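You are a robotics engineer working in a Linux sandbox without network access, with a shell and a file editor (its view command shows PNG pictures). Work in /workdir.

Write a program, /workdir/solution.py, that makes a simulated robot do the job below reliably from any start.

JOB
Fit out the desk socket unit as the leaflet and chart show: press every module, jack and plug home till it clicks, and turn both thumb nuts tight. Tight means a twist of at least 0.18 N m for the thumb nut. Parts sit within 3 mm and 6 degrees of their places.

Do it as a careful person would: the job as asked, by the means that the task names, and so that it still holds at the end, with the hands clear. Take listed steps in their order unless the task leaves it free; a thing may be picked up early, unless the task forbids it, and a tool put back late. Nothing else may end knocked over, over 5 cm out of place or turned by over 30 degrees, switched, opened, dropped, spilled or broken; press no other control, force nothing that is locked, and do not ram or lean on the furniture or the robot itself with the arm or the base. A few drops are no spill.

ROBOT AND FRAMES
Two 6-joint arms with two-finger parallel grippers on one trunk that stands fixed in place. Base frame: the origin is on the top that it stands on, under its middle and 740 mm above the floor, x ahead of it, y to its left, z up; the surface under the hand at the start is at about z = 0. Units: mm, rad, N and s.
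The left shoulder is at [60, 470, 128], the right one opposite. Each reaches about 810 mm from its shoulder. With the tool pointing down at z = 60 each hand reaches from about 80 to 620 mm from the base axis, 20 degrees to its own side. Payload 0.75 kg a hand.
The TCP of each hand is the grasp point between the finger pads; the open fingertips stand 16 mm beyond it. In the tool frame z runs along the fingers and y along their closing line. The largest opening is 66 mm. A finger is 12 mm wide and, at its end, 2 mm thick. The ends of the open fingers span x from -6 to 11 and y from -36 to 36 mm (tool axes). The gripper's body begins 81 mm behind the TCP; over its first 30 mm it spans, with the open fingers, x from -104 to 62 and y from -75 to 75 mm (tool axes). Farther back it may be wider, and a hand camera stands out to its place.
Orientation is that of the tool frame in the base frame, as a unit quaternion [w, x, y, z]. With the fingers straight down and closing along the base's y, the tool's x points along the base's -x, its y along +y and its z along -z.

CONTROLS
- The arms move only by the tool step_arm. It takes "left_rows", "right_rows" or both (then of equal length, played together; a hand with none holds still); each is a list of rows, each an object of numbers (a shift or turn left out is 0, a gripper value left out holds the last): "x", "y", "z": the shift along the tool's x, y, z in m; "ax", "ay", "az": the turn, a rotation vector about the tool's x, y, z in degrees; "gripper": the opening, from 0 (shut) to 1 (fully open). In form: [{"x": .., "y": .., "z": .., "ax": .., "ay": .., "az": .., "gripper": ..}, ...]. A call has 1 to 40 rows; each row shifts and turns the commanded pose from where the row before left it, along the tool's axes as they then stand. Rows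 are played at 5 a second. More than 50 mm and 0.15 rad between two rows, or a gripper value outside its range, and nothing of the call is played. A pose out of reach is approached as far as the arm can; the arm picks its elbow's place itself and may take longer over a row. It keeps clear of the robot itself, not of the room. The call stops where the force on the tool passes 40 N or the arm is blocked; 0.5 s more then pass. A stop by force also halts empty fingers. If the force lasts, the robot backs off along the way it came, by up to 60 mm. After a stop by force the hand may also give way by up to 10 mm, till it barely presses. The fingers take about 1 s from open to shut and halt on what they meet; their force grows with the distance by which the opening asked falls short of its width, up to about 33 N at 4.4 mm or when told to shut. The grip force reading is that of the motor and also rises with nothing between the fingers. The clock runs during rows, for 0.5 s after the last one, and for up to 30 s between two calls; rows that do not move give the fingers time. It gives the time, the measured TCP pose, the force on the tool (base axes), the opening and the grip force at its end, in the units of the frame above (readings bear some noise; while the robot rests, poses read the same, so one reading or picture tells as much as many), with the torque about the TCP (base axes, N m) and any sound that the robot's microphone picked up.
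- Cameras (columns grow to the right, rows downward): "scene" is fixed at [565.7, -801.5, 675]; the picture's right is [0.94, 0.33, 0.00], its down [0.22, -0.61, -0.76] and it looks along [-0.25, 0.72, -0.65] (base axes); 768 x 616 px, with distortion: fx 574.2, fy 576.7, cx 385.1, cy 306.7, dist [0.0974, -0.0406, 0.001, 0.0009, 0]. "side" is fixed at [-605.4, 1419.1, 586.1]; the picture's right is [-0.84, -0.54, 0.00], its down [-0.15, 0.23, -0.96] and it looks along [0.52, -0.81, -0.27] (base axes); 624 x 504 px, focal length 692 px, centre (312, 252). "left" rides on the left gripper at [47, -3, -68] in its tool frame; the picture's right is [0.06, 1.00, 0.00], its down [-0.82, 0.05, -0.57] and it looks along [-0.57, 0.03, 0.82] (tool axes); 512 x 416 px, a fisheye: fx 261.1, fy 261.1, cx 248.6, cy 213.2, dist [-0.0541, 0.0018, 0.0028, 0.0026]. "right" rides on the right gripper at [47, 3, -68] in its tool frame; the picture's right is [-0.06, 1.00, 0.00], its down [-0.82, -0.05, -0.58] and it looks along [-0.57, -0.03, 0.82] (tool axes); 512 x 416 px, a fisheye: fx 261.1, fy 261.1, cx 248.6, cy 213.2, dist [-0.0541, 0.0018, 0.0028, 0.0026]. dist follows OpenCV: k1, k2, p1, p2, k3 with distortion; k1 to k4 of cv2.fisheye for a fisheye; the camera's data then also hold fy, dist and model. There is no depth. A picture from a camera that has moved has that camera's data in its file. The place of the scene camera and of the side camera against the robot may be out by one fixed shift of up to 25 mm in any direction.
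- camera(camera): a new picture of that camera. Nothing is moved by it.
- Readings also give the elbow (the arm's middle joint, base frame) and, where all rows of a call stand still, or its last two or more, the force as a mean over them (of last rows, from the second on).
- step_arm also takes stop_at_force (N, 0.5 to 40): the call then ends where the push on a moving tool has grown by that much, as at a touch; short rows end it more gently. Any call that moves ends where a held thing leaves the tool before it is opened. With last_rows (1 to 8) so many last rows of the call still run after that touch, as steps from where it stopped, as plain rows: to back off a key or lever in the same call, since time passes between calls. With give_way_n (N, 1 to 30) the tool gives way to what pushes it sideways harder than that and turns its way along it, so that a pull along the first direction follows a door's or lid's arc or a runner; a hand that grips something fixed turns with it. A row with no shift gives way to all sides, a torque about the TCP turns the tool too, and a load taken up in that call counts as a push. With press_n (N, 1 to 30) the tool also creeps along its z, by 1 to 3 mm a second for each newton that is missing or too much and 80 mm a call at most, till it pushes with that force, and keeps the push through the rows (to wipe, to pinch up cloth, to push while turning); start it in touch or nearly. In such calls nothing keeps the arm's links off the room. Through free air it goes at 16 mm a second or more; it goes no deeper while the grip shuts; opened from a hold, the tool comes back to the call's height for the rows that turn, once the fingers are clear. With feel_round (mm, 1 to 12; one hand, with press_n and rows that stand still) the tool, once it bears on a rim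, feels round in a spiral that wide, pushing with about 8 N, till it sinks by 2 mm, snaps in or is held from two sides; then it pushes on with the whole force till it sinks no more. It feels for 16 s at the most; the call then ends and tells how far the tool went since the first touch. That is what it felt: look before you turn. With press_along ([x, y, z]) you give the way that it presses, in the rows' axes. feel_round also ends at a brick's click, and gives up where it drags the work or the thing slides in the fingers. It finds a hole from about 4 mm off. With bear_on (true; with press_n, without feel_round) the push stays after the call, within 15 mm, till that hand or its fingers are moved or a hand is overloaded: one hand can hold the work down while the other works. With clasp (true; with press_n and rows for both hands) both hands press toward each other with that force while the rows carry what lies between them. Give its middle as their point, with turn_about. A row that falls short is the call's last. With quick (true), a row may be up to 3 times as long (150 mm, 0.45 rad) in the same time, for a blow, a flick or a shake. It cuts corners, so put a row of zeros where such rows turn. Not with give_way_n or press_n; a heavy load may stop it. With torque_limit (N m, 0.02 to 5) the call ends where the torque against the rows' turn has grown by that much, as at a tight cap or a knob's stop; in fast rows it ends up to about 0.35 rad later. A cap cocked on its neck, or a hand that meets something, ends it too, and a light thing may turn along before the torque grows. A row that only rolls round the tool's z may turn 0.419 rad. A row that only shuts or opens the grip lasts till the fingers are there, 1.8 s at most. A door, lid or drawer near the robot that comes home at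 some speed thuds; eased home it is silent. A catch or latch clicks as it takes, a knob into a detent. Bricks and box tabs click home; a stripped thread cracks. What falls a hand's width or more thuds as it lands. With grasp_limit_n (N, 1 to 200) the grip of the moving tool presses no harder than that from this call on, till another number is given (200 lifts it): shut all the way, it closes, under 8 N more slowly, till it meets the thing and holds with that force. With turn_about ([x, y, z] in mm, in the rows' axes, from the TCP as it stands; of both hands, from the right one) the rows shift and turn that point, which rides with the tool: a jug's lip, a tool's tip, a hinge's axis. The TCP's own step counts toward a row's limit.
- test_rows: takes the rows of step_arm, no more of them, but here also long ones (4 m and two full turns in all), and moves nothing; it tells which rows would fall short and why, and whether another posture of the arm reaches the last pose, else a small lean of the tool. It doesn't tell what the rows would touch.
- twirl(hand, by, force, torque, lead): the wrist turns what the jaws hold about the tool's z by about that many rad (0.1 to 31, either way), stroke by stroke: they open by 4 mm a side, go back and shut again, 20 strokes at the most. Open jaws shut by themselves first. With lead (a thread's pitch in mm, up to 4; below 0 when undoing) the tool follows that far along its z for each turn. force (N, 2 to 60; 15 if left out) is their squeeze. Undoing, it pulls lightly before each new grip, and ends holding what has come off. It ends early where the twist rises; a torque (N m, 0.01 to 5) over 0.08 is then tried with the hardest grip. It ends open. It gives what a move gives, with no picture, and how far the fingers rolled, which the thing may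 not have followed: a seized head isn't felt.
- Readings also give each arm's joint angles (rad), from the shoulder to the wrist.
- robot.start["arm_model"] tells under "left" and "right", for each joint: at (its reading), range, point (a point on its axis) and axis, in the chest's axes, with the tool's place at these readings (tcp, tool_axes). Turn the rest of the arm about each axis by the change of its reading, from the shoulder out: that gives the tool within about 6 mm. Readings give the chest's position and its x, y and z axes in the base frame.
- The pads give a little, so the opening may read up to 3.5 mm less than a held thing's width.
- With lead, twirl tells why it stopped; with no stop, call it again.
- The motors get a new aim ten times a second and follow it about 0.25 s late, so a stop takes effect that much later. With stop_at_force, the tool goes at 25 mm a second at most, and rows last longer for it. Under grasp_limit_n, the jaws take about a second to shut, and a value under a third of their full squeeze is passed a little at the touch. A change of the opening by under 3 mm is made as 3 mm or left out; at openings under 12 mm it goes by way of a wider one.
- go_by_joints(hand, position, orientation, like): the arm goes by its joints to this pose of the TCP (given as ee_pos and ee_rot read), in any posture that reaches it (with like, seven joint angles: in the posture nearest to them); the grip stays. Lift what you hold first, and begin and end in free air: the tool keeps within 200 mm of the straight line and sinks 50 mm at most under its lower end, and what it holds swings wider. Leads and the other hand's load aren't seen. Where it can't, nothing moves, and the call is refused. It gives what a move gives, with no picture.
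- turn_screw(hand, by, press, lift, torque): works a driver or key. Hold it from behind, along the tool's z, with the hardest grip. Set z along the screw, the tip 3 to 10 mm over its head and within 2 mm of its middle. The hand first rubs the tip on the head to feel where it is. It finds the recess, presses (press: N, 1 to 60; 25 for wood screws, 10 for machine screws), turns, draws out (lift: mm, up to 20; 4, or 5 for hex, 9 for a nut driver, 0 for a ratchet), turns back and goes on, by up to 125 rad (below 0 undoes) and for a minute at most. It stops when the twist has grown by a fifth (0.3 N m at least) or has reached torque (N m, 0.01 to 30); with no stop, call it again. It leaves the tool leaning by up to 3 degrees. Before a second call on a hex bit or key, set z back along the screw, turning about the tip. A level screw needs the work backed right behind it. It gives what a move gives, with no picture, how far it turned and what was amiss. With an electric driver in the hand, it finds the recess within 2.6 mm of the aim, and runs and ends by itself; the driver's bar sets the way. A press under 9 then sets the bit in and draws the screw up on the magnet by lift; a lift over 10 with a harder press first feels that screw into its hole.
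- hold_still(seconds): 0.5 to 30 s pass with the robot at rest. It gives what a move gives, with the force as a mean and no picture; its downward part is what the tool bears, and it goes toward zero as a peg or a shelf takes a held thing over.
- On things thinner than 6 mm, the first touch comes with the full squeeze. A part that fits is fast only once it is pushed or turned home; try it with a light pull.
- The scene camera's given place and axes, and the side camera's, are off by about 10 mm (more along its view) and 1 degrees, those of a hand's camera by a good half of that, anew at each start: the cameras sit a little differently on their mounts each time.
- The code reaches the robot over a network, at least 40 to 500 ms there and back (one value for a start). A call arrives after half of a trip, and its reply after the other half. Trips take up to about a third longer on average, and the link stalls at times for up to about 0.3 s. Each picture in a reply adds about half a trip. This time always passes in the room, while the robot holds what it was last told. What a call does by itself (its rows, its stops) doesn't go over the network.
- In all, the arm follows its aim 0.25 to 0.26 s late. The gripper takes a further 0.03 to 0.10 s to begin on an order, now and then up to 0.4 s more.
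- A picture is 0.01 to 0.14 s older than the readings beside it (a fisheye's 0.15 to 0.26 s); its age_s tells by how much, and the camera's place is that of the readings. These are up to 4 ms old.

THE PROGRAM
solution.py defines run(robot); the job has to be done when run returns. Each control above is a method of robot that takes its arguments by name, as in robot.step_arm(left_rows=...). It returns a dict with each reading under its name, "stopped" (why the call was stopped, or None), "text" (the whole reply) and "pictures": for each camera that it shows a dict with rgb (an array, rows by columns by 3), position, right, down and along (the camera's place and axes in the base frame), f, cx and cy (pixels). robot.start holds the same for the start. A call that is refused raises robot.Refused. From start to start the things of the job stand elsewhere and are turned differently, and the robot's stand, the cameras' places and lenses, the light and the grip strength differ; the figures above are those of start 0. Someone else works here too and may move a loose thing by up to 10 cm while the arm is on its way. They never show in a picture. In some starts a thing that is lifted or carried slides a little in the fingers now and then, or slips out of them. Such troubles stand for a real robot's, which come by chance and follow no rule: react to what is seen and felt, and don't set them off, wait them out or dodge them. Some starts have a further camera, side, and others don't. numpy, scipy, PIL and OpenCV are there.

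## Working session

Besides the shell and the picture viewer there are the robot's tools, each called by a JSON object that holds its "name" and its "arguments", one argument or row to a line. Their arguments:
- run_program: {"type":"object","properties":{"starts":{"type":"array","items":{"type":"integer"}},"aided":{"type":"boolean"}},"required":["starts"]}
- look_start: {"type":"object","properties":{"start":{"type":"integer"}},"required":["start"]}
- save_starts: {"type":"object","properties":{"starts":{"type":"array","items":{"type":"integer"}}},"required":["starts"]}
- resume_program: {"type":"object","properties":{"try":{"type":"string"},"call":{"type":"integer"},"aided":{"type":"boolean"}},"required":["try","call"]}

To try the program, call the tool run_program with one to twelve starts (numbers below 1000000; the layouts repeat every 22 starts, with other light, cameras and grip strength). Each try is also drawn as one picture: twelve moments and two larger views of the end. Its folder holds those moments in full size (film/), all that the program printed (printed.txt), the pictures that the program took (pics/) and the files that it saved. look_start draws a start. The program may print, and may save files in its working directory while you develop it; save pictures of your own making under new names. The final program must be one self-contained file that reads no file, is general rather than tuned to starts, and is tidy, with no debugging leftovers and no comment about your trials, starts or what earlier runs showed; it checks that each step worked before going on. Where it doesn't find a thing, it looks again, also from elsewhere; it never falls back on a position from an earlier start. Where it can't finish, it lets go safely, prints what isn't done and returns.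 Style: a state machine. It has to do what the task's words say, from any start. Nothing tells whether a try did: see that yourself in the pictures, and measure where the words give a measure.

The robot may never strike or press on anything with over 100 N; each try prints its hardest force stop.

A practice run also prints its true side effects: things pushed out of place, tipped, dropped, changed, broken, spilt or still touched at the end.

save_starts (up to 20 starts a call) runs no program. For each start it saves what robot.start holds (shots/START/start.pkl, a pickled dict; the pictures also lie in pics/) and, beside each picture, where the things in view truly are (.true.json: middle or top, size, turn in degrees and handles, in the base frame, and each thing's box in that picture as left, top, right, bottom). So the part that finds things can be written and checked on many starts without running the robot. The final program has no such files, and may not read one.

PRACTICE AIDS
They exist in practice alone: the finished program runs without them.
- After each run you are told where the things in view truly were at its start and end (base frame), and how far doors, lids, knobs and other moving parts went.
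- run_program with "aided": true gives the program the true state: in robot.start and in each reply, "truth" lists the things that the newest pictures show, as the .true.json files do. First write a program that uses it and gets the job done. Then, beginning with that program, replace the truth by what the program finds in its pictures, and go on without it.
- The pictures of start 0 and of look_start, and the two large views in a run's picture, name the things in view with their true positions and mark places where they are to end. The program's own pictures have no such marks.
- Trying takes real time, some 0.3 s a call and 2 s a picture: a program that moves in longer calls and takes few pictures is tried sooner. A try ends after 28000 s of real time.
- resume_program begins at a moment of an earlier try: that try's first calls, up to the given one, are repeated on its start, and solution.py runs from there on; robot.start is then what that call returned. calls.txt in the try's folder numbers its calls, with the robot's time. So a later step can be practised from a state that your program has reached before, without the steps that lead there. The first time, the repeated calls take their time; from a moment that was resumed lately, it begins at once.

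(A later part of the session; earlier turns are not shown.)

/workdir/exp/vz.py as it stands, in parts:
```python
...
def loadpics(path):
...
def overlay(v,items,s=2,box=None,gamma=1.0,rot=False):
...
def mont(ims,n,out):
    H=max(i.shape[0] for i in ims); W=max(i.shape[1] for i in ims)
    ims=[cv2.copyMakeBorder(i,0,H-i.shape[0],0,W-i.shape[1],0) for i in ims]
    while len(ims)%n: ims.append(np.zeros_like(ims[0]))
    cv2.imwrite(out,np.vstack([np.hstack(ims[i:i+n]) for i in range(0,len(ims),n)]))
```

```bash
cd /workdir; cat src/a_geom.py src/b_vision.py
```

```text
import math
import re

import cv2
import numpy as np
from scipy.spatial.transform import Rotation

HANDS = ("left", "right")
OTHER = {"left": "right", "right": "left"}
EX, EY, EZ = np.eye(3)


# ---------------------------------------------------------------- poses (4 x 4, millimetres)

def rot_x(a):
    c, s = math.cos(a), math.sin(a)
    return np.array([[1, 0, 0], [0, c, -s], [0, s, c]])


def rot_y(a):
    c, s = math.cos(a), math.sin(a)
    return np.array([[c, 0, s], [0, 1, 0], [-s, 0, c]])


def rot_z(a):
    c, s = math.cos(a), math.sin(a)
    return np.array([[c, -s, 0], [s, c, 0], [0, 0, 1]])


def exp_rot(v):
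    return cv2.Rodrigues(np.asarray(v, float))[0]


def log_rot(R):
    return Rotation.from_matrix(R).as_rotvec()


def pose(p=(0, 0, 0), R=None):
    T = np.eye(4)
    T[:3, 3] = p
    if R is not None:
        T[:3, :3] = R
    return T


def inv(T):
    R = T[:3, :3].T
    return pose(-R @ T[:3, 3], R)


def apply(T, P):
    return np.asarray(P, float) @ T[:3, :3].T + T[:3, 3]


def shifted(T, d):
    return pose(T[:3, 3] + d, T[:3, :3])


def nudged(T, x):
    """T shifted by x[:3] and turned about its own origin by x[3:], both in the outer axes."""
    return pose(T[:3, 3] + x[:3], exp_rot(x[3:]) @ T[:3, :3])


def difference(A, B):
    """The nudge that takes B to A."""
    return np.r_[A[:3, 3] - B[:3, 3], log_rot(A[:3, :3] @ B[:3, :3].T)]


def unit(v):
    v = np.asarray(v, float)
    return v / (np.linalg.norm(v, axis=-1, keepdims=True) + 1e-12)


norm = np.linalg.norm
rad = math.radians
DOWN = np.diag([-1.0, 1.0, -1.0])


# ---------------------------------------------------------------- pictures

class View:
    """One picture with its lens. T is the camera's pose (x right, y down, z along)."""

    def __init__(self, picture):
        self.rgb = np.ascontiguousarray(picture["rgb"])
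        self.height, self.width = self.rgb.shape[:2]
        self.focal = np.array([picture["f"], picture.get("fy", picture["f"])], float)
        self.centre = np.array([picture["cx"], picture["cy"]], float)
        self.dist = np.array(picture.get("dist", np.zeros(5)), float)
        self.fisheye = picture.get("model") == "fisheye"
        u, _, vt = np.linalg.svd(np.array([picture["right"], picture["down"], picture["along"]], float).T)
        self.T = pose(picture["position"], u @ vt)
        self.tone = cv2.GaussianBlur(np.log(self.rgb.astype(np.float32) + 24), (0, 0), 0.6)
        self.free = np.zeros((self.height, self.width), np.uint8)
        self.free[3:-3, 3:-3] = 1
        if self.fisheye:
            y, x = np.ogrid[:self.height, :self.width]
            self.free[np.hypot(x - self.centre[0], y - self.centre[1]) > 262] = 0

    def pixels(self, P):
        """Pixels of points given in the camera's axes."""
        k = self.dist
        if self.fisheye:
            r = np.hypot(P[..., 0], P[..., 1]) + 1e-9
            t = np.arctan2(r, P[..., 2])
            s = np.minimum(t * t, 2.0)
            xy = P[..., :2] * (t * (1 + s * (k[0] + s * (k[1] + s * (k[2] + s * k[3])))) / r)[..., None]
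        else:
            xy = P[..., :2] / np.maximum(P[..., 2:], 1.0)
            x, y = xy[..., 0], xy[..., 1]
            s = np.minimum(x * x + y * y, 1.2)
            gain = 1 + s * (k[0] + s * (k[1] + s * k[4]))
            xy = np.stack([x * gain + 2 * k[2] * x * y + k[3] * (s + 2 * x * x),
                           y * gain + 2 * k[3] * x * y + k[2] * (s + 2 * y * y)], -1)
        return xy * self.focal + self.centre

    def project(self, P):
        return self.pixels((np.asarray(P, float) - self.T[:3, 3]) @ self.T[:3, :3])

    def rays(self, uv):
        """Unit rays through pixels, in the outer axes."""
        uv = np.asarray(uv, float).reshape(-1, 1, 2)
        K = np.array([[self.focal[0], 0, self.centre[0]], [0, self.focal[1], self.centre[1]], [0, 0, 1]])
        undo = cv2.fisheye.undistortPoints if self.fisheye else cv2.undistortPoints
        xy = undo(uv, K, self.dist).reshape(-1, 2)
        return unit(np.c_[xy, np.ones(len(xy))]) @ self.T[:3, :3].T

    def on_plane(self, uv, z):
        d = self.rays(uv)
        return self.T[:3, 3] + d * ((z - self.T[2, 3]) / np.minimum(d[:, 2], -1e-3))[:, None]

    def is_free(self, uv):
        u = np.clip(uv[..., 0] + 0.5, 0, self.width - 1).astype(int)
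        v = np.clip(uv[..., 1] + 0.5, 0, self.height - 1).astype(int)
        return self.free[v, u] > 0


def sample(image, uv):
    """Bilinear values of an image at pixels of any array shape."""
    flat = np.asarray(uv, np.float32).reshape(-1, 2)
    n = len(flat)
    padded = np.zeros((-(-max(n, 1) // 256) * 256, 2), np.float32)
    padded[:n] = flat
    out = cv2.remap(image, padded.reshape(-1, 256, 2), None, cv2.INTER_LINEAR, borderMode=cv2.BORDER_REPLICATE)
    return out.reshape(len(padded), -1)[:n].reshape(uv.shape[:-1] + image.shape[2:])


# ---------------------------------------------------------------- shapes

class Shape:
    """A rigid thing: points on its edges for finding it, and boxes that fill it."""

    def __init__(self, pitch):
        self.pitch = pitch
        self.rows = []
        self.boxes = []

    def edge(self, a, b, n1, n2=None, weight=1.0, smooth=False):
        a, b = np.array(a, float), np.array(b, float)
        n = max(1, round(norm(b - a) / self.pitch))
        for i in range(n):
            self.rows.append(np.r_[a + (b - a) * (i + 0.5) / n, unit(b - a), n1, n1 if n2 is None else n2, weight, smooth])

    def solid(self, lo, hi):
        self.boxes.append(np.array([lo, hi], float))

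    def box(self, lo, hi, skip=(), solid=True, weight=1.0):
        """A box with its twelve edges; skip names those left out by their two faces, as "-z" or "+x-z"."""
        corners = np.array([lo, hi], float)
        for axis in range(3):
            i, j = [k for k in range(3) if k != axis]
            for si in (0, 1):
                for sj in (0, 1):
                    names = ["-+"[si] + "xyz"[i], "-+"[sj] + "xyz"[j]]
                    if names[0] in skip or names[1] in skip or names[0] + names[1] in skip:
                        continue
                    ends = corners.copy()
                    ends[:, i], ends[:, j] = corners[si, i], corners[sj, j]
                    self.edge(*ends, np.eye(3)[i] * (2 * si - 1), np.eye(3)[j] * (2 * sj - 1), weight)
        if solid:
            self.solid(lo, hi)

    def outline(self, points, normal, weight=1.0):
        for a, b in zip(points, np.roll(points, -1, axis=0)):
            self.edge(a, b, normal, weight=weight)

    def rectangle(self, x, y, z, sx, sy, weight=1.0, up=1):
        self.outline([(x + i * sx / 2, y + j * sy / 2, z) for i, j in ((-1, -1), (1, -1), (1, 1), (-1, 1))], EZ * up, weight)

    def circle(self, x, y, z, diameter, weight=1.0, up=1, rim=False):
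        n = max(12, round(math.pi * diameter / self.pitch))
        for a in (np.arange(n) + 0.5) * 2 * math.pi / n:
            out = np.array([math.cos(a), math.sin(a), 0])
            self.rows.append(np.r_[np.array([x, y, z]) + out * diameter / 2, np.cross(EZ, out), EZ * up, out if rim else EZ * up, weight, 0])

    def cylinder(self, x, y, z0, z1, diameter, rims=(1, -1), weight=1.0):
        for up in rims:
            self.circle(x, y, z1 if up > 0 else z0, diameter, weight, up, rim=True)
        step = 2 * math.pi / (32 if diameter > 10 else 12)
        for a in np.arange(0, 2 * math.pi - 1e-6, step):
            p = np.array([x, y, 0]) + rot_z(a)[:, 0] * diameter / 2
            self.edge(p + EZ * z0, p + EZ * z1, rot_z(a - step / 2)[:, 0], rot_z(a + step / 2)[:, 0], weight, smooth=True)
        for a in (0.35, 0.785, 1.22) if diameter > 10 else (0.785,):
            u, v = math.cos(a) * diameter / 2, math.sin(a) * diameter / 2
            self.solid((x - u, y - v, z0), (x + u, y + v, z1))

    def done(self):
        rows = np.array(self.rows)
        self.points, self.tangents, self.n1, self.n2 = (rows[:, i:i + 3].copy() for i in (0, 3, 6, 9))
        self.weights, self.smooth = rows[:, 12].copy(), rows[:, 13] > 0
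        self.boxes = np.array(self.boxes)
        self.lo, self.hi = self.boxes[:, 0].min(0), self.boxes[:, 1].max(0)
        del self.rows
        return self

    def facing(self, eye):
        """Which edge points are turned to an eye given in the shape's axes."""
        d = unit(eye - self.points)
        c1, c2 = (d * self.n1).sum(1), (d * self.n2).sum(1)
        return np.where(self.smooth, (c1 > 0) != (c2 > 0), np.maximum(c1, c2) > 0.08)


def shaded(eye, points, boxes, shrink=0.15):
    """Which points have one of the boxes between them and the eye (all in the same axes)."""
    if not len(points):
        return np.zeros(0, bool)
    d = (points - eye).astype(np.float32)
    d[np.abs(d) < 1e-6] = 1e-6
    near, far = np.zeros((len(points), len(boxes)), np.float32), np.ones((len(points), len(boxes)), np.float32)
    lo, hi = (boxes[:, 0] + shrink - eye).astype(np.float32), (boxes[:, 1] - shrink - eye).astype(np.float32)
    for k in range(3):
        t0, t1 = lo[:, k] / d[:, k:k + 1], hi[:, k] / d[:, k:k + 1]
        near, far = np.maximum(near, np.minimum(t0, t1)), np.minimum(far, np.maximum(t0, t1))
    return (near < far).any(1)


def hidden(view, points, others):
    """Which points lie behind one of the other things, given as (shape, pose)."""
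    out = np.zeros(len(points), bool)
    for shape, T in others:
        back = inv(T)
        eye, local = apply(back, view.T[:3, 3]), apply(back, points)
        maybe = np.flatnonzero(shaded(eye, local, np.array([[shape.lo - 1, shape.hi + 1]])))
        out[maybe] |= shaded(eye, local[maybe], shape.boxes)
    return out


def seen_points(view, shape, T, others=(), most=400):
    """Indices of the edge points of a shape at T that the view shows."""
    eye = apply(inv(T), view.T[:3, 3])
    index = np.flatnonzero(shape.facing(eye))
    index = index[view.is_free(view.project(apply(T, shape.points[index])))]
    if len(index) > most * 1.5:
        index = index[np.linspace(0, len(index) - 1, int(most * 1.5)).astype(int)]
    index = index[~shaded(eye, shape.points[index], shape.boxes)]
    return index[~hidden(view, apply(T, shape.points[index]), others)]


# ---------------------------------------------------------------- fitting a shape to the edges of pictures

class Edges:
    """The steps of brightness that a view has across the edges of a shape at one pose."""

    def __init__(self, view, shape, T, index, reach):
        self.view = view
        local = shape.points[index]
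        P = apply(T, local)
        uv = view.project(P)
        along = view.project(P + shape.tangents[index] @ T[:3, :3].T * 0.2) - uv
        length = norm(along, axis=1)
        along /= length[:, None] + 1e-9
        self.local, self.uv, self.across = local, uv, along[:, ::-1] * (1, -1)
        self.weight = shape.weights[index] * np.minimum(length * 5 * shape.pitch / 2, 1.0)
        self.index = index
        half = int(math.ceil(reach / 0.75)) + 2
        steps = np.arange(-half, half + 1) * 0.75
        grid = uv[:, None] + self.across[:, None] * steps[:, None]
        profile = sum(sample(view.tone, grid + along[:, None] * s) for s in (-1.2, 0, 1.2)) / 3
        slope = norm(profile[:, 2:] - profile[:, :-2], axis=2) * (view.is_free(grid[:, 1:-1]))
        a, b, c = slope[:, :-2], slope[:, 1:-1], slope[:, 2:]
        peak = np.where((b > a) & (b >= c) & (a > 0) & (c > 0), b, 0)
        offset = steps[2:-2] + 0.75 * np.clip(0.5 * (a - c) / np.minimum(a - 2 * b + c, -1e-6), -0.5, 0.5)
        best = np.argsort(-peak, axis=1)[:, :4]
        self.offset = np.take_along_axis(offset, best, 1)
        strength = np.take_along_axis(peak, best, 1) ** 2
        self.strength = strength / (strength + FAINT ** 2)

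    def misfit(self, T, spread):
        """For each point: the way to the likeliest step (pixels), how sure that is, and the pixels' gradient."""
        P = apply(T, self.local)
        uv = self.view.project(P)
        gap = self.offset - ((uv - self.uv) * self.across).sum(1)[:, None]
        trust = self.strength / (1 + (gap / spread) ** 2) ** 2
        pick = trust.argmax(1)[:, None]
        gradient = ((self.view.project(P + np.eye(3)[:, None] * 0.1) - uv) * self.across).sum(2).T * 10
        return np.take_along_axis(gap, pick, 1)[:, 0], np.take_along_axis(trust, pick, 1)[:, 0], gradient, P


FAINT = 0.07


class Fit:
    """A fitted pose with its score (0 to 1), the weight of edge seen and the information in the pictures."""

    def __init__(self, T, score=0.0, seen=0.0, information=None):
        self.T, self.score, self.seen, self.information = T, score, seen, information


def fit_shape(views, shape, T, firmness, others=(), reaches=(6, 3, 2), anchor=None, most=400):
    """Move a shape from T until its edges lie on those of the views.

    firmness is the information (6 x 6, for a nudge of the pose) that ties it to anchor."""
    anchor = T if anchor is None else anchor
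    fit = Fit(T)
    for reach in reaches:
        sets = [Edges(v, shape, T, seen_points(v, shape, T, others, most), reach) for v in views]
        sets = [e for e in sets if len(e.local) > 5]
        if not sets:
            return Fit(T)
        for spread in (reach * 0.7, reach * 0.5, max(reach * 0.35, 0.8)):
            H, g, hit, total = np.zeros((6, 6)), np.zeros(6), 0.0, 0.0
            for edges in sets:
                gap, trust, gradient, P = edges.misfit(T, spread)
                J = np.c_[gradient, np.cross(P - T[:3, 3], gradient)]
                w = trust * edges.weight / max(spread, 1.0) ** 2
                H += J.T @ (J * w[:, None])
                g += J.T @ (gap * w)
                hit, total = hit + (trust * edges.weight).sum(), total + edges.weight.sum()
            T = nudged(T, np.linalg.solve(H + firmness, g + firmness @ difference(anchor, T)))
        fit = Fit(T, hit / max(total, 1e-6), total, H)
    return fit


def firm(shift, turn, R=None):
    """Information for standard deviations in mm and degrees along the axes R."""
    sd = np.r_[np.broadcast_to(shift, 3), np.radians(np.broadcast_to(turn, 3))]
    both = np.kron(np.eye(2), np.eye(3) if R is None else R)
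    return both @ np.diag(1 / sd ** 2) @ both.T


# ---------------------------------------------------------------- searching for a shape

def edge_maps(view):
    """For eight directions, how much each pixel's neighbourhood has an edge that runs that way."""
    if not hasattr(view, "maps"):
        gx, gy = (cv2.Sobel(view.tone, cv2.CV_32F, i, 1 - i, scale=0.19) for i in (1, 0))
        xx, yy, xy = (gx * gx).sum(2), (gy * gy).sum(2), (gx * gy).sum(2)
        power = xx + yy
        level = power / (power + (1.3 * FAINT) ** 2) * view.free
        c, s = (xx - yy) / (power + 1e-9), 2 * xy / (power + 1e-9)
        maps = [cv2.GaussianBlur(level * (np.maximum(c * math.cos(a) + s * math.sin(a), 0) ** 2 - 0.15), (0, 0), 1.2)
                for a in np.arange(8) * math.pi / 4]
        view.maps = np.pad(np.clip(np.array(maps) * 127, -127, 127).astype(np.int8), ((0, 0), (PAD, PAD), (PAD, PAD)))
    return view.maps


PAD = 40


def scan(view, shape, T, index, radius, stride=2):
    """Slide a shape's outline over the picture: the best score and the pose, shifted level, that goes with it."""
    maps = edge_maps(view)
    P = apply(T, shape.points[index])
    uv = view.project(P)
    along = view.project(P + shape.tangents[index] @ T[:3, :3].T * 0.2) - uv
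    weight = shape.weights[index] * np.minimum(norm(along, axis=1) * 2.5 * shape.pitch, 1.0)
    way = np.round(np.arctan2(-along[:, 0], along[:, 1]) / (math.pi / 8)).astype(int) % 8
    u = np.clip(uv[:, 0] + 0.5, 0, view.width - 1).astype(int) + PAD
    v = np.clip(uv[:, 1] + 0.5, 0, view.height - 1).astype(int) + PAD
    steps = np.arange(-(radius // stride), radius // stride + 1) * stride
    du, dv = (a.ravel() for a in np.meshgrid(steps, steps))
    rows, columns = maps.shape[1:]
    values = maps.ravel()[((way * rows + v) * columns + u)[:, None] + (dv * columns + du)]
    scores = weight.astype(np.float32) @ values / (127 * weight.sum() + 1e-6)
    best = scores.argmax()
    middle = P[norm(uv - np.median(uv, 0), axis=1).argmin()]
    moved = view.on_plane(view.project(middle) + (du[best], dv[best]), middle[2])[0]
    return float(scores[best]), shifted(T, moved - middle)
```

```bash
cd /workdir; cat exp/base.py exp/vz.py exp/fix.py exp/fix3.py exp/kin.py exp/ba.py
```

```text
import sys; sys.path.insert(0,'/workdir/src')
from a_geom import *
import pickle, time
SIGN={'left':-1,'right':1}
SH={'left':np.array([60,470,128.]),'right':np.array([60,-470,128.])}
LO=np.array([-3.054,-1.815,0.035,-3.054,-1.832,-3.054]); HI=np.array([3.054,1.221,3.106,3.054,2.199,3.054])
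L1=math.hypot(60,300); A1=math.atan2(60,300); L2=300.; L3=199.75
def fk(h,q):
    s=SIGN[h]; R0=rot_z(s*q[0]); R1=R0@rot_y(q[1]); e=SH[h]+R1@[60,0,300]
    R2=R1@rot_y(q[2]); w=e+R2[:,2]*L2; R=R2@rot_z(s*q[3])@rot_y(q[4])@rot_z(s*q[5])
    return pose(w+R[:,2]*L3,R)
def ik(h,T):
    s=SIGN[h]; w=T[:3,3]-T[:3,2]*L3-SH[h]; az=math.atan2(w[1],w[0]); r=math.hypot(w[0],w[1]); d=norm(w)
    c=(d*d-L1*L1-L2*L2)/(2*L1*L2)
    if abs(c)>1: return None
    b=math.acos(c); a=math.atan2(r,w[2])-math.atan2(L2*math.sin(b),L1+L2*c)
    q1=a-A1; q2=b+A1
    M=(rot_z(az)@rot_y(q1+q2)).T@T[:3,:3]
    q4=math.acos(np.clip(M[2,2],-1,1)); q3=math.atan2(M[1,2],M[0,2]); q5=math.atan2(M[2,1],-M[2,0])
    return np.array([s*az,q1,q2,s*q3,q4,s*q5])
def Rq(q): return Rotation.from_quat([q[1],q[2],q[3],q[0]]).as_matrix()
def tool(p,yaw=0,tilt=0,roll=0): return pose(p,rot_z(rad(yaw))@rot_y(rad(tilt))@rot_x(rad(roll))@DOWN)
class Rob:
    def __init__(s,robot):
        s.r=robot; s.last=robot.start; s.log=[]; s.cmd={h:s.T(h) for h in HANDS}; s.npic=0
    def T(s,h): return pose(s.last[h+'_ee_pos'],Rq(s.last[h+'_ee_rot']))
    def q(s,h): return np.delete(s.last[h+'_joint angles'],2)
    def rows(s,h,Ts,step=35,astep=0.13):
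        rows=[]; C=s.cmd[h]
        for T in Ts:
            d=difference(T,C); n=int(max(1,np.ceil(norm(d[:3])/step),np.ceil(norm(d[3:])/astep))); C0=C
            for i in range(1,n+1):
                N=nudged(C0,d*i/n); D=inv(C)@N; a=np.degrees(log_rot(D[:3,:3])); p=D[:3,3]/1000
                rows.append(dict(x=float(p[0]),y=float(p[1]),z=float(p[2]),ax=float(a[0]),ay=float(a[1]),az=float(a[2]))); C=N
        return rows,C
    def go(s,h,*Ts,grip=None,rest=0,step=35,**k):
        rows,C=s.rows(h,Ts,step); rows+=[{} for _ in range(rest)]
        for r in rows:
            if not r: r['x']=0.0
            if grip is not None: r['gripper']=grip
        for i in range(0,len(rows),40):
            r=s.r.step_arm(**{h+'_rows':rows[i:i+40]},**k); s.last=r
            if r['stopped'] or 'out of reach' in r['text']: break
        s.cmd[h]=C
        if 'out of reach' in r['text']: s.cmd[h]=s.T(h); s.bad=True
        if r['stopped']: print('STOP',r['stopped']); s.cmd[h]=s.T(h)
        ex=[l for l in r['text'].split('\n') if not re.match(r'(t:|left_|right_|chest|(left|right) joints allow)',l)]
        if ex and not r['stopped']: print('TEXT',h,C[:3,3].round(),ex)
        s.log.append(dict(kind='go',h=h,cmd=C,res={k:v for k,v in r.items() if k not in('pictures',)}))
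        return r
    def pic(s,h,tag=''):
        r=s.r.camera(camera=h); p=r['pictures'][h]
        s.log.append(dict(kind='pic',h=h,tag=tag,pic={**p,'rgb':cv2.imencode('.png',p['rgb'])[1]},res={k:v for k,v in s.last.items() if k not in('pictures',)},truth=r.get('truth'),cmd=s.cmd.get(h)))
        return p
    def save(s): pickle.dump(s.log,open('log.pkl','wb'))
def okq(q,m=0.1): return q is not None and (q>LO+m).all() and (q<HI-m).all() and q[2]>0.5
def jpath(h,q0,q1,step=38):
    n=1
    while True:
        Ts=[fk(h,q0+(q1-q0)*i/n) for i in range(n+1)]
        ds=[difference(a,b) for a,b in zip(Ts[1:],Ts)]
        if max(norm(d[:3]) for d in ds)<step and max(norm(d[3:]) for d in ds)<0.128: return Ts[1:]
        n+=1
def jgo(s,h,*Ts,**k):
    q=ik(h,s.cmd[h]); P=[]
    for T in Ts:
        q1=ik(h,T); P+=jpath(h,q,q1); q=q1
    return s.go(h,*P,step=40,**k)
Rob.jgo=jgo
def hop(s,h,T,z=150,**k):
    C=s.cmd[h]; a=shifted(C,EZ*max(0,z-C[2,3])); b=shifted(T,EZ*max(0,z-T[2,3]))
    return s.jgo(h,*[x for x in (a,b) if okq(ik(h,x),0)],T,**k)
Rob.hop=hop

def test(s,h,*Ts):
    q=ik(h,s.cmd[h]); P=[]
    for T in Ts:
        q1=ik(h,T); n=max(1,int(np.ceil(np.abs(q1-q).max()/0.5))); P+=[fk(h,q+(q1-q)*i/n) for i in range(1,n+1)]; q=q1
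    rows,C=s.rows(h,P,1000,10)
    try: r=s.r.test_rows(**{h+'_rows':rows})
    except s.r.Refused as e: return 'REFUSED '+str(e)
    return r['text']
Rob.test=test
def way(s,h,T,z=150):
    C=s.cmd[h]; a=shifted(C,EZ*max(0,z-C[2,3])); b=shifted(T,EZ*max(0,z-T[2,3]))
    return [x for x in (a,b) if okq(ik(h,x),0)]+[T]
Rob.way=way
import sys; sys.path.insert(0,'/workdir/exp')
from base import *
exec(open('/workdir/src/b_vision.py').read())
np.set_printoptions(suppress=True,linewidth=200,precision=2)
def loadpics(path):
    out=[]
    for e in pickle.load(open(path,'rb')):
        if e['kind']=='pic':
            p=dict(e['pic']); p['rgb']=cv2.imdecode(p['rgb'],1); v=View(p); v.e=e; v.h=e['h']; v.T0=v.T.copy(); v.tag=e.get('tag')
            if v.h in HANDS:
                r=e['res']; v.q=np.delete(r[v.h+'_joint angles'],2); v.tcp=pose(r[v.h+'_ee_pos'],Rq(r[v.h+'_ee_rot'])); v.w=r[v.h+'_width']
            out.append(v)
    return out
def overlay(v,items,s=2,box=None,gamma=1.0,rot=False):
    im=v.rgb[:,:,::-1]
    if gamma!=1: im=(255*(im/255.)**gamma).astype(np.uint8)
    x0,y0=0,0
    if box is not None:
        x0,y0,x1,y1=[int(b) for b in box]; im=cv2.copyMakeBorder(im,300,300,300,300,0)[y0+300:y1+300,x0+300:x1+300]
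    im=cv2.resize(im,None,fx=s,fy=s,interpolation=cv2.INTER_CUBIC)
    for k,(sh,T) in enumerate(items):
        idx=seen_points(v,sh,T,[it for j,it in enumerate(items) if j!=k],most=5000)
        for u in (v.project(apply(T,sh.points[idx]))-(x0,y0)+0.5)*s-0.5:
            cv2.circle(im,(int(u[0]*16),int(u[1]*16)),12 if s<4 else 16,[(0,255,0),(255,0,255),(0,255,255),(255,255,0)][k%4],-1,cv2.LINE_AA,4)
    return cv2.rotate(im,cv2.ROTATE_180) if rot else im
def rectify(v,z,xr,yr,s=2):
    X,Y=np.meshgrid(np.arange(xr[1],xr[0],-1/s),np.arange(yr[1],yr[0],-1/s),indexing='ij')
    return sample(v.rgb,v.project(np.stack([X,Y,X*0+z],-1)))[:,:,::-1].copy()
def mont(ims,n,out):
    H=max(i.shape[0] for i in ims); W=max(i.shape[1] for i in ims)
    ims=[cv2.copyMakeBorder(i,0,H-i.shape[0],0,W-i.shape[1],0) for i in ims]
    while len(ims)%n: ims.append(np.zeros_like(ims[0]))
    cv2.imwrite(out,np.vstack([np.hstack(ims[i:i+n]) for i in range(0,len(ims),n)]))
from vz import *
P0=dict(hl=203,hw=29,hz=36,bx=45,by=45,fz=4,sy=186,sz=62,sd=5,rx=-110,rw=16,rz=28,ry0=-240,ry1=240,jy=70,jsx=16,jsy=17,uy=-30,usx=5,usy=13,p1=-137,p2=-212,pd=5,
 fx=100,fl=203,fw=29,fix=48,fiy=336,fhy=186,fhd=7,ftop=22)
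def unit_shape(p,frame=True,pitch=3):
    s=Shape(pitch); g=type('g',(),p)
    s.box((-g.hw,-g.hl,0),(g.hw,g.hl,g.hz),skip=('-z',),solid=False)
    for k in range(7): s.rectangle(0,48*(k-3),g.hz,g.bx,g.by)
    for sg in(-1,1):
        s.solid((min(sg*g.hw,sg*g.bx/2),-g.hl,0),(max(sg*g.hw,sg*g.bx/2),g.hl,g.hz))
        s.solid((-g.hw,min(sg*g.hl,sg*(144+g.by/2)),0),(g.hw,max(sg*g.hl,sg*(144+g.by/2)),g.hz))
        s.cylinder(0,sg*g.sy,g.hz,g.sz,g.sd,rims=(1,))
    for k in range(6): s.solid((-g.hw,48*(k-3)+g.by/2,0),(g.hw,48*(k-2)-g.by/2,g.hz))
    s.box((g.rx-g.rw,g.ry0,0),(g.rx+g.rw,g.ry1,g.rz))
    for k in range(4): s.rectangle(g.rx,g.jy+50*k,g.rz,g.jsx,g.jsy)
    s.rectangle(g.rx,g.uy,g.rz,g.usx,g.usy)
    for y in (g.p1,g.p2):
        for d in(-9.5,9.5): s.circle(g.rx,y+d,g.rz,g.pd)
    if frame:
        s.box((g.fx-g.fw,-g.fl,12),(g.fx+g.fw,g.fl,g.ftop),solid=False,skip=('-z',))
        s.rectangle(g.fx,0,g.ftop,g.fix,g.fiy)
        for sg in(-1,1): s.circle(g.fx,sg*g.fhy,g.ftop,g.fhd)
        s.solid((g.fx-g.fw,-g.fl,12),(g.fx+g.fw,g.fl,g.ftop))
    s.np=len(s.rows)
    return s.done()
def mask_fingers(V):
    for h in HANDS:
        W=[v for v in V if v.h==h]
        m=np.percentile([v.rgb.mean(2) for v in W],85,axis=0)
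        dark=cv2.dilate((m<0.42*np.median(m[50:150,200:300])).astype(np.uint8),np.ones((7,7),np.uint8))
        for v in W: v.free[dark>0]=0
def locate(v,sh,U,rng=30):
    idx=seen_points(v,sh,U,most=300)
    if len(idx)<30: return Fit(U)
    c=apply(U,sh.points[idx]).mean(0); res=[]
    for a in (-4,-2,0,2,4):
        for dx in np.arange(-rng,rng+1,15):
            for dy in np.arange(-rng,rng+1,15):
                T=pose(c+(dx,dy,0),rot_z(rad(a)))@pose(-c)@U
                res.append(scan(v,sh,T,idx,10))
    res.sort(key=lambda r:-r[0]); best=None
    for sc,T in res[:5]:
        f=fit_shape([v],sh,T,firm(30,6),reaches=(10,7,5,3,2))
        if best is None or f.score>best.score: best=f
    return best
if __name__=='__main__':
    out={}
    for run,U in (('004_start10',pose((295,-65,0))),('004_start0',pose((345,-15,0)))):
        V=loadpics(f'runs/{run}/log.pkl'); mask_fingers(V); sh=unit_shape(P0); t=time.time()
        for i,v in enumerate(V):
            f=locate(v,sh,U); v.T=U@inv(f.T)@v.T0; v.f=f; del v.maps
            d=difference(v.T,v.T0); print(i,'%.2f %d'%(f.score,f.seen),d[:3].round(0),np.degrees(d[3:]).round(1),end=' | ' if i%3<2 else '\n')
        print(time.time()-t)
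        out[run]=[(v.T,v.f.score,v.f.seen) for v in V]
        if run=='004_start10': mont([overlay(V[i],[(sh,U)],1.5) for i in (20,33,16,0)],2,'v/a.png')
    pickle.dump(out,open('exp/fix0.pkl','wb'))
from fix import *
P=dict(P0,hl=202.6,hw=30,hz=37.2,bx=44.3,by=44.3,sy=186.3,sz=61.3,sd=4.6,rz=23,ry0=-245,ry1=245,jy=75,jsx=15.6,jsy=16.9,usx=5.6,usy=14.5,p1=-142.3,p2=-217.3,pd=5.5,fw=29.1,fix=47.9,fiy=336,fhy=186.2,fhd=6)
sh=unit_shape(P)
if __name__=='__main__':
    out={}
    for run,U in (('004_start10',pose((295,-65,0))),('004_start0',pose((345,-15,0)))):
        V=loadpics(f'runs/{run}/log.pkl'); mask_fingers(V); out[run]=[]
        for i,v in enumerate(V):
            f=locate(v,sh,U); 
            v.T=U@inv(f.T)@v.T0; del v.maps
            f=fit_shape([v],sh,U,firm(30,6),reaches=(3,2),most=1000); v.T=U@inv(f.T)@v.T
            prev=v.e['res']
            out[run].append(dict(h=v.h,T=v.T,T0=v.T0,q=v.q,tcp=v.tcp,score=f.score,seen=f.seen,info=f.information,U=U,F=prev[v.h+'_ft_force'],tq=prev[v.h+'_torque'],cmd=v.e['cmd']))
        print(' '.join('%.2f'%o['score'] for o in out[run]))
    pickle.dump(out,open('exp/fix3.pkl','wb'))
from vz import *
from scipy.optimize import least_squares
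def chain(h,q):
    s=SIGN[h]; R0=rot_z(s*q[0]); R1=R0@rot_y(q[1]); e=SH[h]+R1@[60,0,300]
    R2=R1@rot_y(q[2]); w=e+R2[:,2]*L2; R3=R2@rot_z(s*q[3]); R=R3@rot_y(q[4])@rot_z(s*q[5])
    pts=np.array([SH[h],SH[h],e,w,w,w]); ax=np.array([s*EZ,R0[:,1],R0[:,1],s*R2[:,2],R3[:,1],s*R[:,2]])
    return pts,ax,pose(w+R[:,2]*L3,R)
def grav(h,q):
    pts,ax,T=chain(h,q)
    ms=[(0.8,pts[1]*.3+pts[2]*.7,1),(1.0,pts[2]*.45+pts[3]*.55,2),(0.9,apply(T,[-10,0,-110]),5)]
    return np.array([sum(m*9.81e-3*np.cross(c-pts[j],-EZ)@ax[j] for m,c,l in ms if l>=j) for j in range(6)])
def fitk(O,h,use):
    M0=inv(O[0]['tcp'])@O[0]['T0']
    qs=[ik(h,o['tcp']) for o in O]; 
    qs=[ik(h,o['T0']@inv(M0)) for o in O]
    for q,o in zip(qs,O):
        if abs(q[3]-o['q'][3])>2: q[3]-=np.sign(q[3])*np.pi; q[4]*=-1; q[5]-=np.sign(q[5])*np.pi
    G=[grav(h,q) for q in qs]
    def model(x,q,g,o):
        dq=x[:6]*use['off']+x[6:12]*g*use['sag']+x[24:30]*(q-np.mean(qs,0))*use['gain']+x[30:36]*np.sign(ik(h,o['cmd'])-q)*use['lash']
        T=fk(h,q+dq)@pose(x[12:15]*100*use['mount'],exp_rot(x[15:18]*use['mount']))@M0
        return pose(SH[h]+x[18:21]*100*use['base'],exp_rot(x[21:24]*use['base']))@pose(-SH[h])@T
    def res(x):
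        r=[difference(o['T'],model(x,q,g,o))*np.r_[1,1,1,200,200,200] for q,g,o in zip(qs,G,O)]
        return np.r_[np.ravel(r),x*3]
    s=least_squares(res,np.zeros(36),loss='soft_l1',f_scale=.5); r=s.fun[:-36].reshape(-1,6)
    print(h,len(O),[k for k in use if use[k]],'med abs',np.median(np.abs(r),0),'rms %.2f'%r.std())
    x=s.x
    print('   off',np.degrees(x[:6]),'sag',np.degrees(x[6:12]),'mount',x[12:15]*100,np.degrees(x[15:18]))
    if use['base'] or use['gain'] or use['lash']: print('   base',x[18:21]*100,np.degrees(x[21:24]),'gain',np.degrees(x[24:30]),'lash',np.degrees(x[30:36]))
    return r
if __name__=='__main__':
  out=pickle.load(open('exp/fix3.pkl','rb'))
  for run in out:
    for h in HANDS:
        O=[o for o in out[run] if o['h']==h and o['score']>0.6 and o['seen']>500 and ik(h,o['cmd']) is not None]
        for u in (['off','mount'],['off','mount','sag'],['off','mount','sag','base','gain','lash']):
            fitk(O,h,{k:k in u for k in ['off','sag','mount','base','gain','lash']})
from vz import *
def bundle(build,P,free,obs,reaches=(5,4,3,2,2),firmness=None,most=1200,verbose=True):
    """obs: list of dict(views=[...],T=pose,others=...,firm=)"""
    P=dict(P); k=len(free)
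    for reach in reaches:
        sh=build(P); D=[]
        for n in free:
            for eps in (1e-3,-1e-3):
                s2=build({**P,n:P[n]+eps})
                if len(s2.points)==len(sh.points): break
            D.append((s2.points-sh.points)/eps)
        D=np.array(D).reshape(k,-1,3)
        S=np.eye(k)*0.05; b=np.zeros(k); keep=[]
        for o in obs:
            f=fit_shape(o['views'],sh,o['T'],o.get('firm',firm(20,5)),o.get('others',()),reaches=(reach,),most=most,anchor=o.get('anchor')); o['T']=T=f.T; o['f']=f
            H=np.zeros((6+k,6+k)); g=np.zeros(6+k); H[:6,:6]=o.get('firm',firm(20,5))
            if 'anchor' in o: g[:6]=H[:6,:6]@difference(o['anchor'],T)
            for v in o['views']:
                idx=seen_points(v,sh,T,o.get('others',()),most)
                if len(idx)<6: continue
                e=Edges(v,sh,T,idx,reach); gap,tr,gr,Pw=e.misfit(T,max(reach*.5,.8))
                J=np.c_[gr,np.cross(Pw-T[:3,3],gr),np.einsum('knj,nj->nk',D[:,idx],gr@T[:3,:3])]; w=tr*e.weight
                H+=J.T@(J*w[:,None]); g+=J.T@(gap*w)
            Hi=np.linalg.inv(H[:6,:6]); S+=H[6:,6:]-H[6:,:6]@Hi@H[:6,6:]; b+=g[6:]-H[6:,:6]@Hi@g[:6]; keep.append((Hi,H[:6,6:],g[:6]))
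        d=np.linalg.solve(S,b)*1.0
        for o,(Hi,B,g) in zip(obs,keep): o['T']=nudged(o['T'],Hi@(g-B@d))
        for n,x in zip(free,d): P[n]+=x
    sd=np.sqrt(np.diag(np.linalg.inv(S)))
    if verbose: print('score %.3f'%np.mean([o['f'].score for o in obs]),' '.join('%s=%.2f(%.2f)'%(n,P[n],s) for n,s in zip(free,sd)))
    return P
```

```bash
cd /workdir; cat solution.py; cat > /tmp/a.py <<'E'
import sys; sys.path.insert(0,'/workdir/exp')
from vz import *
V=loadpics('runs/008_start0/log.pkl')
for i,v in enumerate(V): print(i,v.h[0],v.tag,end='; ')
E
python /tmp/a.py
```

```text
import sys; sys.path.insert(0,'/workdir/exp')
from base import *
def run(robot):
    R=Rob(robot); t0=time.time()
    R.hop('left',tool([300,400,250]))
    R.hop('right',tool([300,-400,250]))
    q=ik('right',tool([380,-470,100]))
    for sg in (1,-1):
        P=[fk('right',q)]+[fk('right',q+np.array([sg*(.9+.015*i),0,0,0,0,0])) for i in range(36)]
        print(sg,robot.test_rows(right_rows=R.rows('right',P,1000,10)[0])['text'][:60])
    things={'left':[('usb',73,151,42),('stick',235,5,64),('plug',151,-9,25)],
            'right':[('green',142,-95,18),('nut',121,-142,12),('receiver',283,-248,10),('charger',322,-352,23),('switch',444,-270,48),('bcarrier',453,-371,42),('rsocket',464,-457,42),('video',235,-95,84),('stud',345,-201,62)]}
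    def attempt(h,T,z,tag,**k):
        W=R.way(h,T,z)
        if not okq(ik(h,T)) or 'every' not in R.test(h,*W): return False
        R.jgo(h,*W,rest=1,**k)
        if tag: R.pic(h,tag)
        return True
    for h,s in (('left',1),('right',-1)):
        for p,yaw,tilt in [((300,110,170),0,0),((330,140,150),-s*80,0),((330,120,150),s*50,10),((260,60,130),-s*30,-15),((400,170,130),s*20,15),((250,200,200),-s*100,-20)]:
            attempt(h,tool((p[0],s*p[1]-15,p[2]),yaw,tilt),150,'cal')
        for name,x,y,z in things[h]:
            n=0
            az=math.degrees(math.atan2(y-s*470,x-60))
            for dyaw,tilt in [(-140,-8),(-75,-20),(0,-25),(75,-20),(140,-8)]:
                for lean in (0,15,25,35):
                    T=tool((x,y,z+(34 if z>30 else 36)),az+dyaw,tilt)@pose((-4,0,0)); T[:3,:3]=rot_y(rad(lean))@T[:3,:3]
                    if x>400 and abs((az+dyaw+180)%360-180)<40: T=tool((x-15,y,z+40),az+dyaw,tilt)
                    q=ik(h,T)
                    if not okq(q) or q[0]>1.32 or min(apply(T,[[62,75,-81],[62,-75,-81],[-104,0,-81]])[:,2])<92: continue
                    if attempt(h,T,140 if n==0 else 0,name): n+=1; break
        attempt(h,tool([250,s*330,130],-s*60),150,'')
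        for g in (1,.75,.5,.25,0,1):
            R.go(h,R.cmd[h],grip=g,rest=5); R.pic(h,'fingers')
        attempt(h,tool([300,s*400,250]),150,'')
    for yaw,g in ((0,1),(45,1),(-45,.5),(-90,1),(-135,0),(-180,.5),(90,0),(90,.5)):
        if not attempt('left',tool([290,110,215],yaw),150,'',grip=g): continue
        R.go('left',R.cmd['left'],rest=3)
        for p,tilt in (((290,-75,190),-50),((290,-40,130),-45)):
            attempt('right',tool(p,90,tilt),130,'other')
    R.save(); print('real',time.time()-t0,t0)
0 l cal; 1 l cal; 2 l cal; 3 l cal; 4 l cal; 5 l cal; 6 l usb; 7 l usb; 8 l usb; 9 l stick; 10 l stick; 11 l stick; 12 l stick; 13 l stick; 14 l plug; 15 l plug; 16 l plug; 17 l plug; 18 l plug; 19 l fingers; 20 l fingers; 21 l fingers; 22 l fingers; 23 l fingers; 24 l fingers; 25 r cal; 26 r cal; 27 r cal; 28 r cal; 29 r cal; 30 r cal; 31 r green; 32 r green; 33 r green; 34 r green; 35 r nut; 36 r nut; 37 r nut; 38 r receiver; 39 r receiver; 40 r receiver; 41 r receiver; 42 r receiver; 43 r charger; 44 r charger; 45 r charger; 46 r charger; 47 r charger; 48 r switch; 49 r switch; 50 r switch; 51 r switch; 52 r switch; 53 r bcarrier; 54 r bcarrier; 55 r bcarrier; 56 r bcarrier; 57 r bcarrier; 58 r rsocket; 59 r rsocket; 60 r rsocket; 61 r rsocket; 62 r rsocket; 63 r video; 64 r video; 65 r video; 66 r video; 67 r video; 68 r stud; 69 r stud; 70 r stud; 71 r stud; 72 r stud; 73 r fingers; 74 r fingers; 75 r fingers; 76 r fingers; 77 r fingers; 78 r fingers; 79 r other; 80 r other; 81 r other; 82 r other; 83 r other; 84 r other; 85 r other; 86 r other; 87 r other; 88 r other; 89 r other; 90 r other; 91 r other; 92 r other; 93 r other; 94 r other; 
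```

View /workdir/start0/pics/000_scene.png

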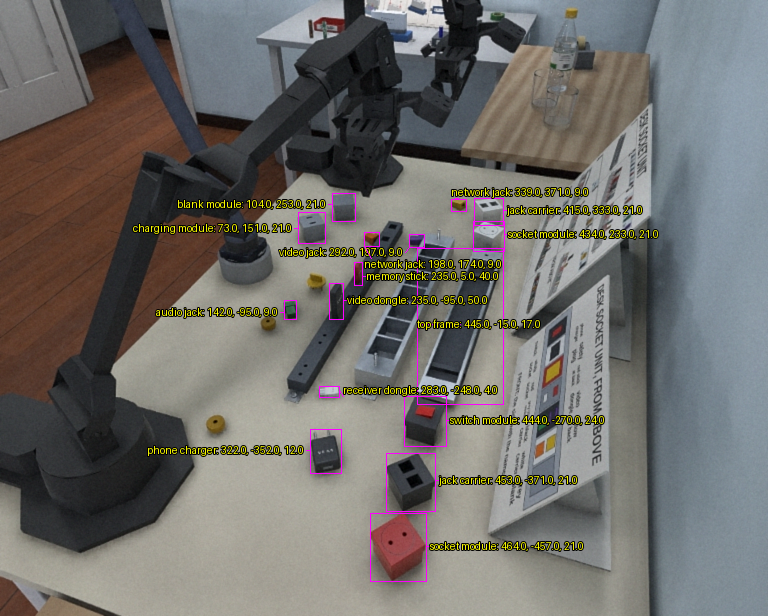

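```bash
cd /workdir; cat > /tmp/a.py <<'E'
import sys; sys.path.insert(0,'/workdir/exp')
from vz import *
V=loadpics('runs/008_start0/log.pkl')
def crop(i,c=(249,200),r=90,s=1.8): return overlay(V[i],[],s,(c[0]-r,c[1]-r,c[0]+r,c[1]+r),gamma=0.7)
mont([crop(i) for i in (6,7,8,9,10,11,14,15,16,17,18,31,32,33,34,35)],4,'v/a.png')
mont([crop(i) for i in (36,37,38,39,40,41,43,44,45,46,47,48,49,50,53,54)],4,'v/b.png')
E
python /tmp/a.py
```

```text
(no output)
```

View /workdir/v/a.png

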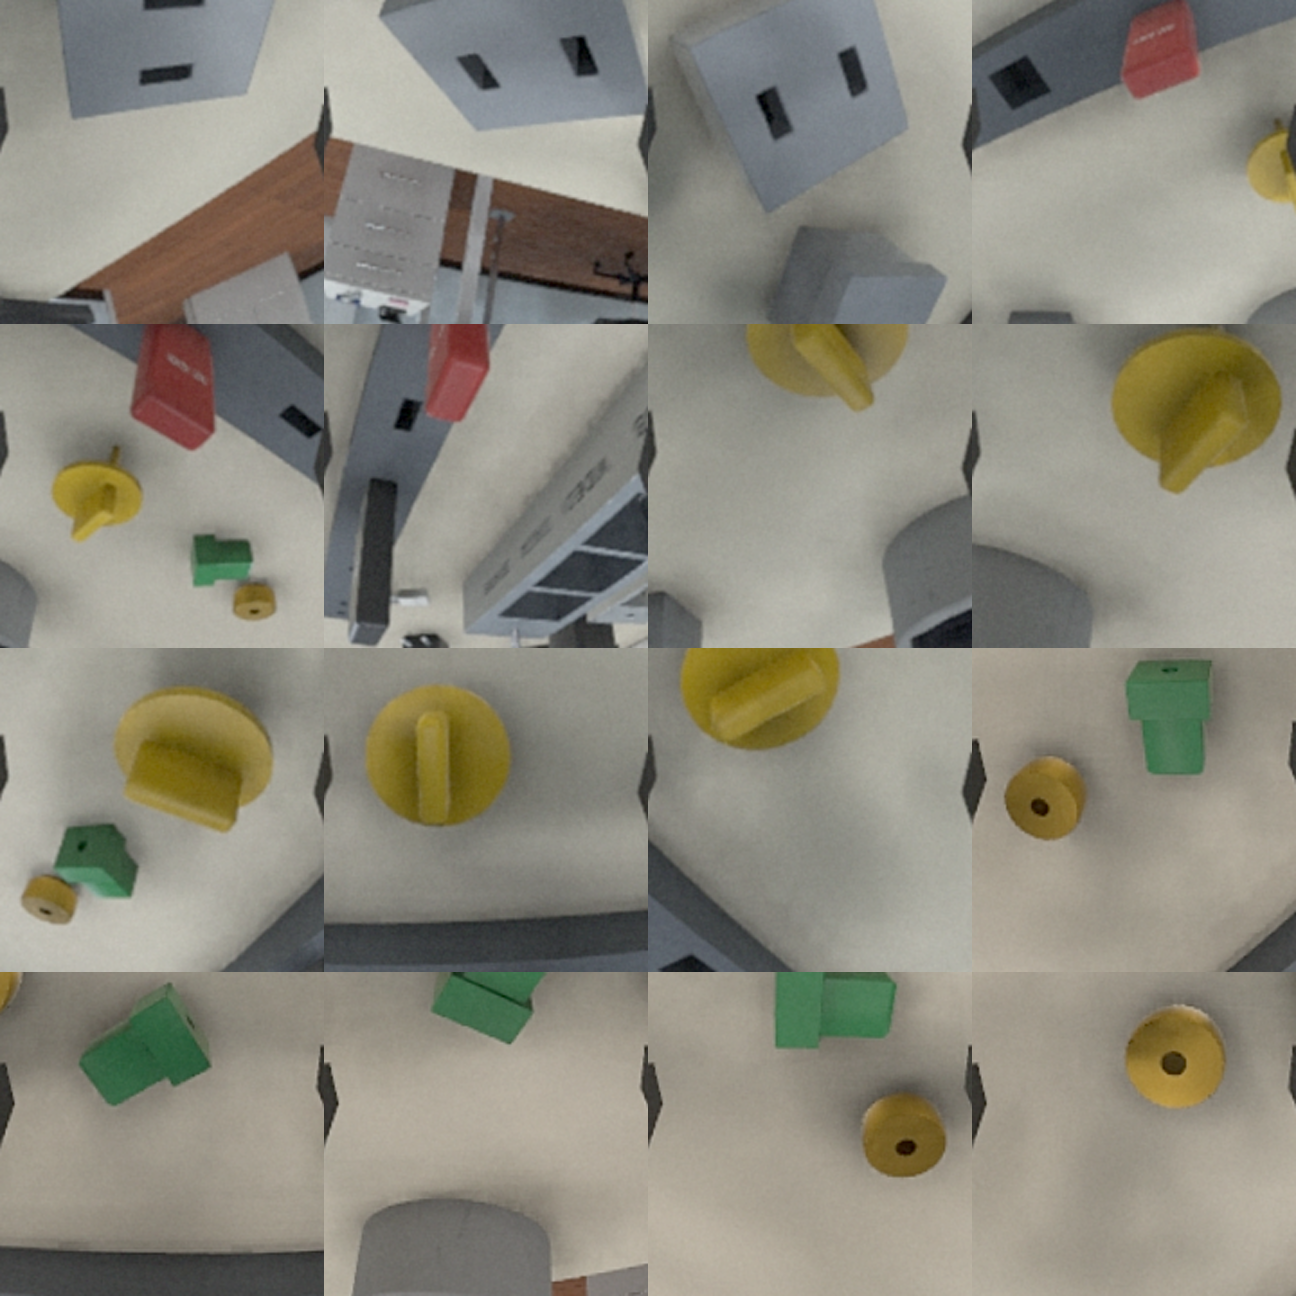

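View /workdir/v/b.png

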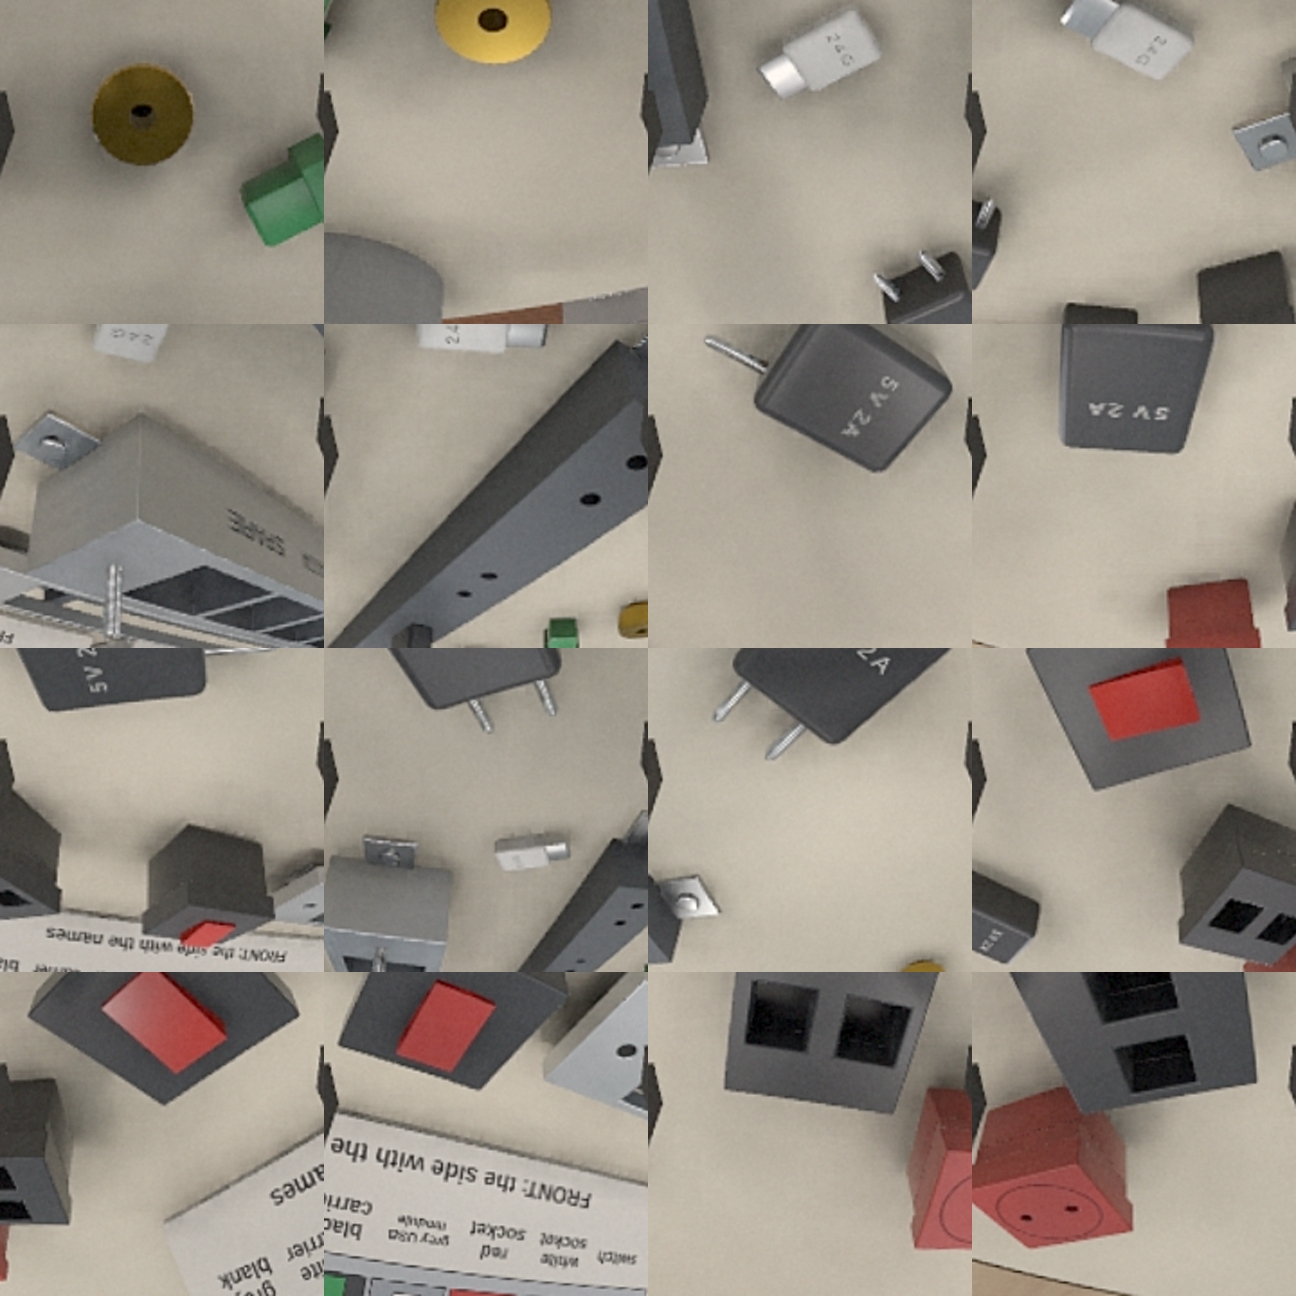

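```bash
cd /workdir; cat > /tmp/a.py <<'E'
import sys; sys.path.insert(0,'/workdir/exp')
from vz import *
V=loadpics('runs/008_start0/log.pkl')
mont([overlay(V[i],[],1.2,gamma=0.5) for i in (73,75,76,77)],2,'v/a.png')
mont([overlay(V[i],[],0.9,(60,60,440,416),gamma=0.5,rot=True) for i in (79,80,82,84,85,86,88,90,91,92,93,94)],4,'v/b.png')
print([V[i].w for i in range(73,79)],[V[i].w for i in range(19,25)])
E
python /tmp/a.py
```

```text
[65.9, 50.0, 33.1, 15.8, 0.0, 65.9] [65.9, 50.0, 33.1, 15.8, 0.0, 65.9]
```

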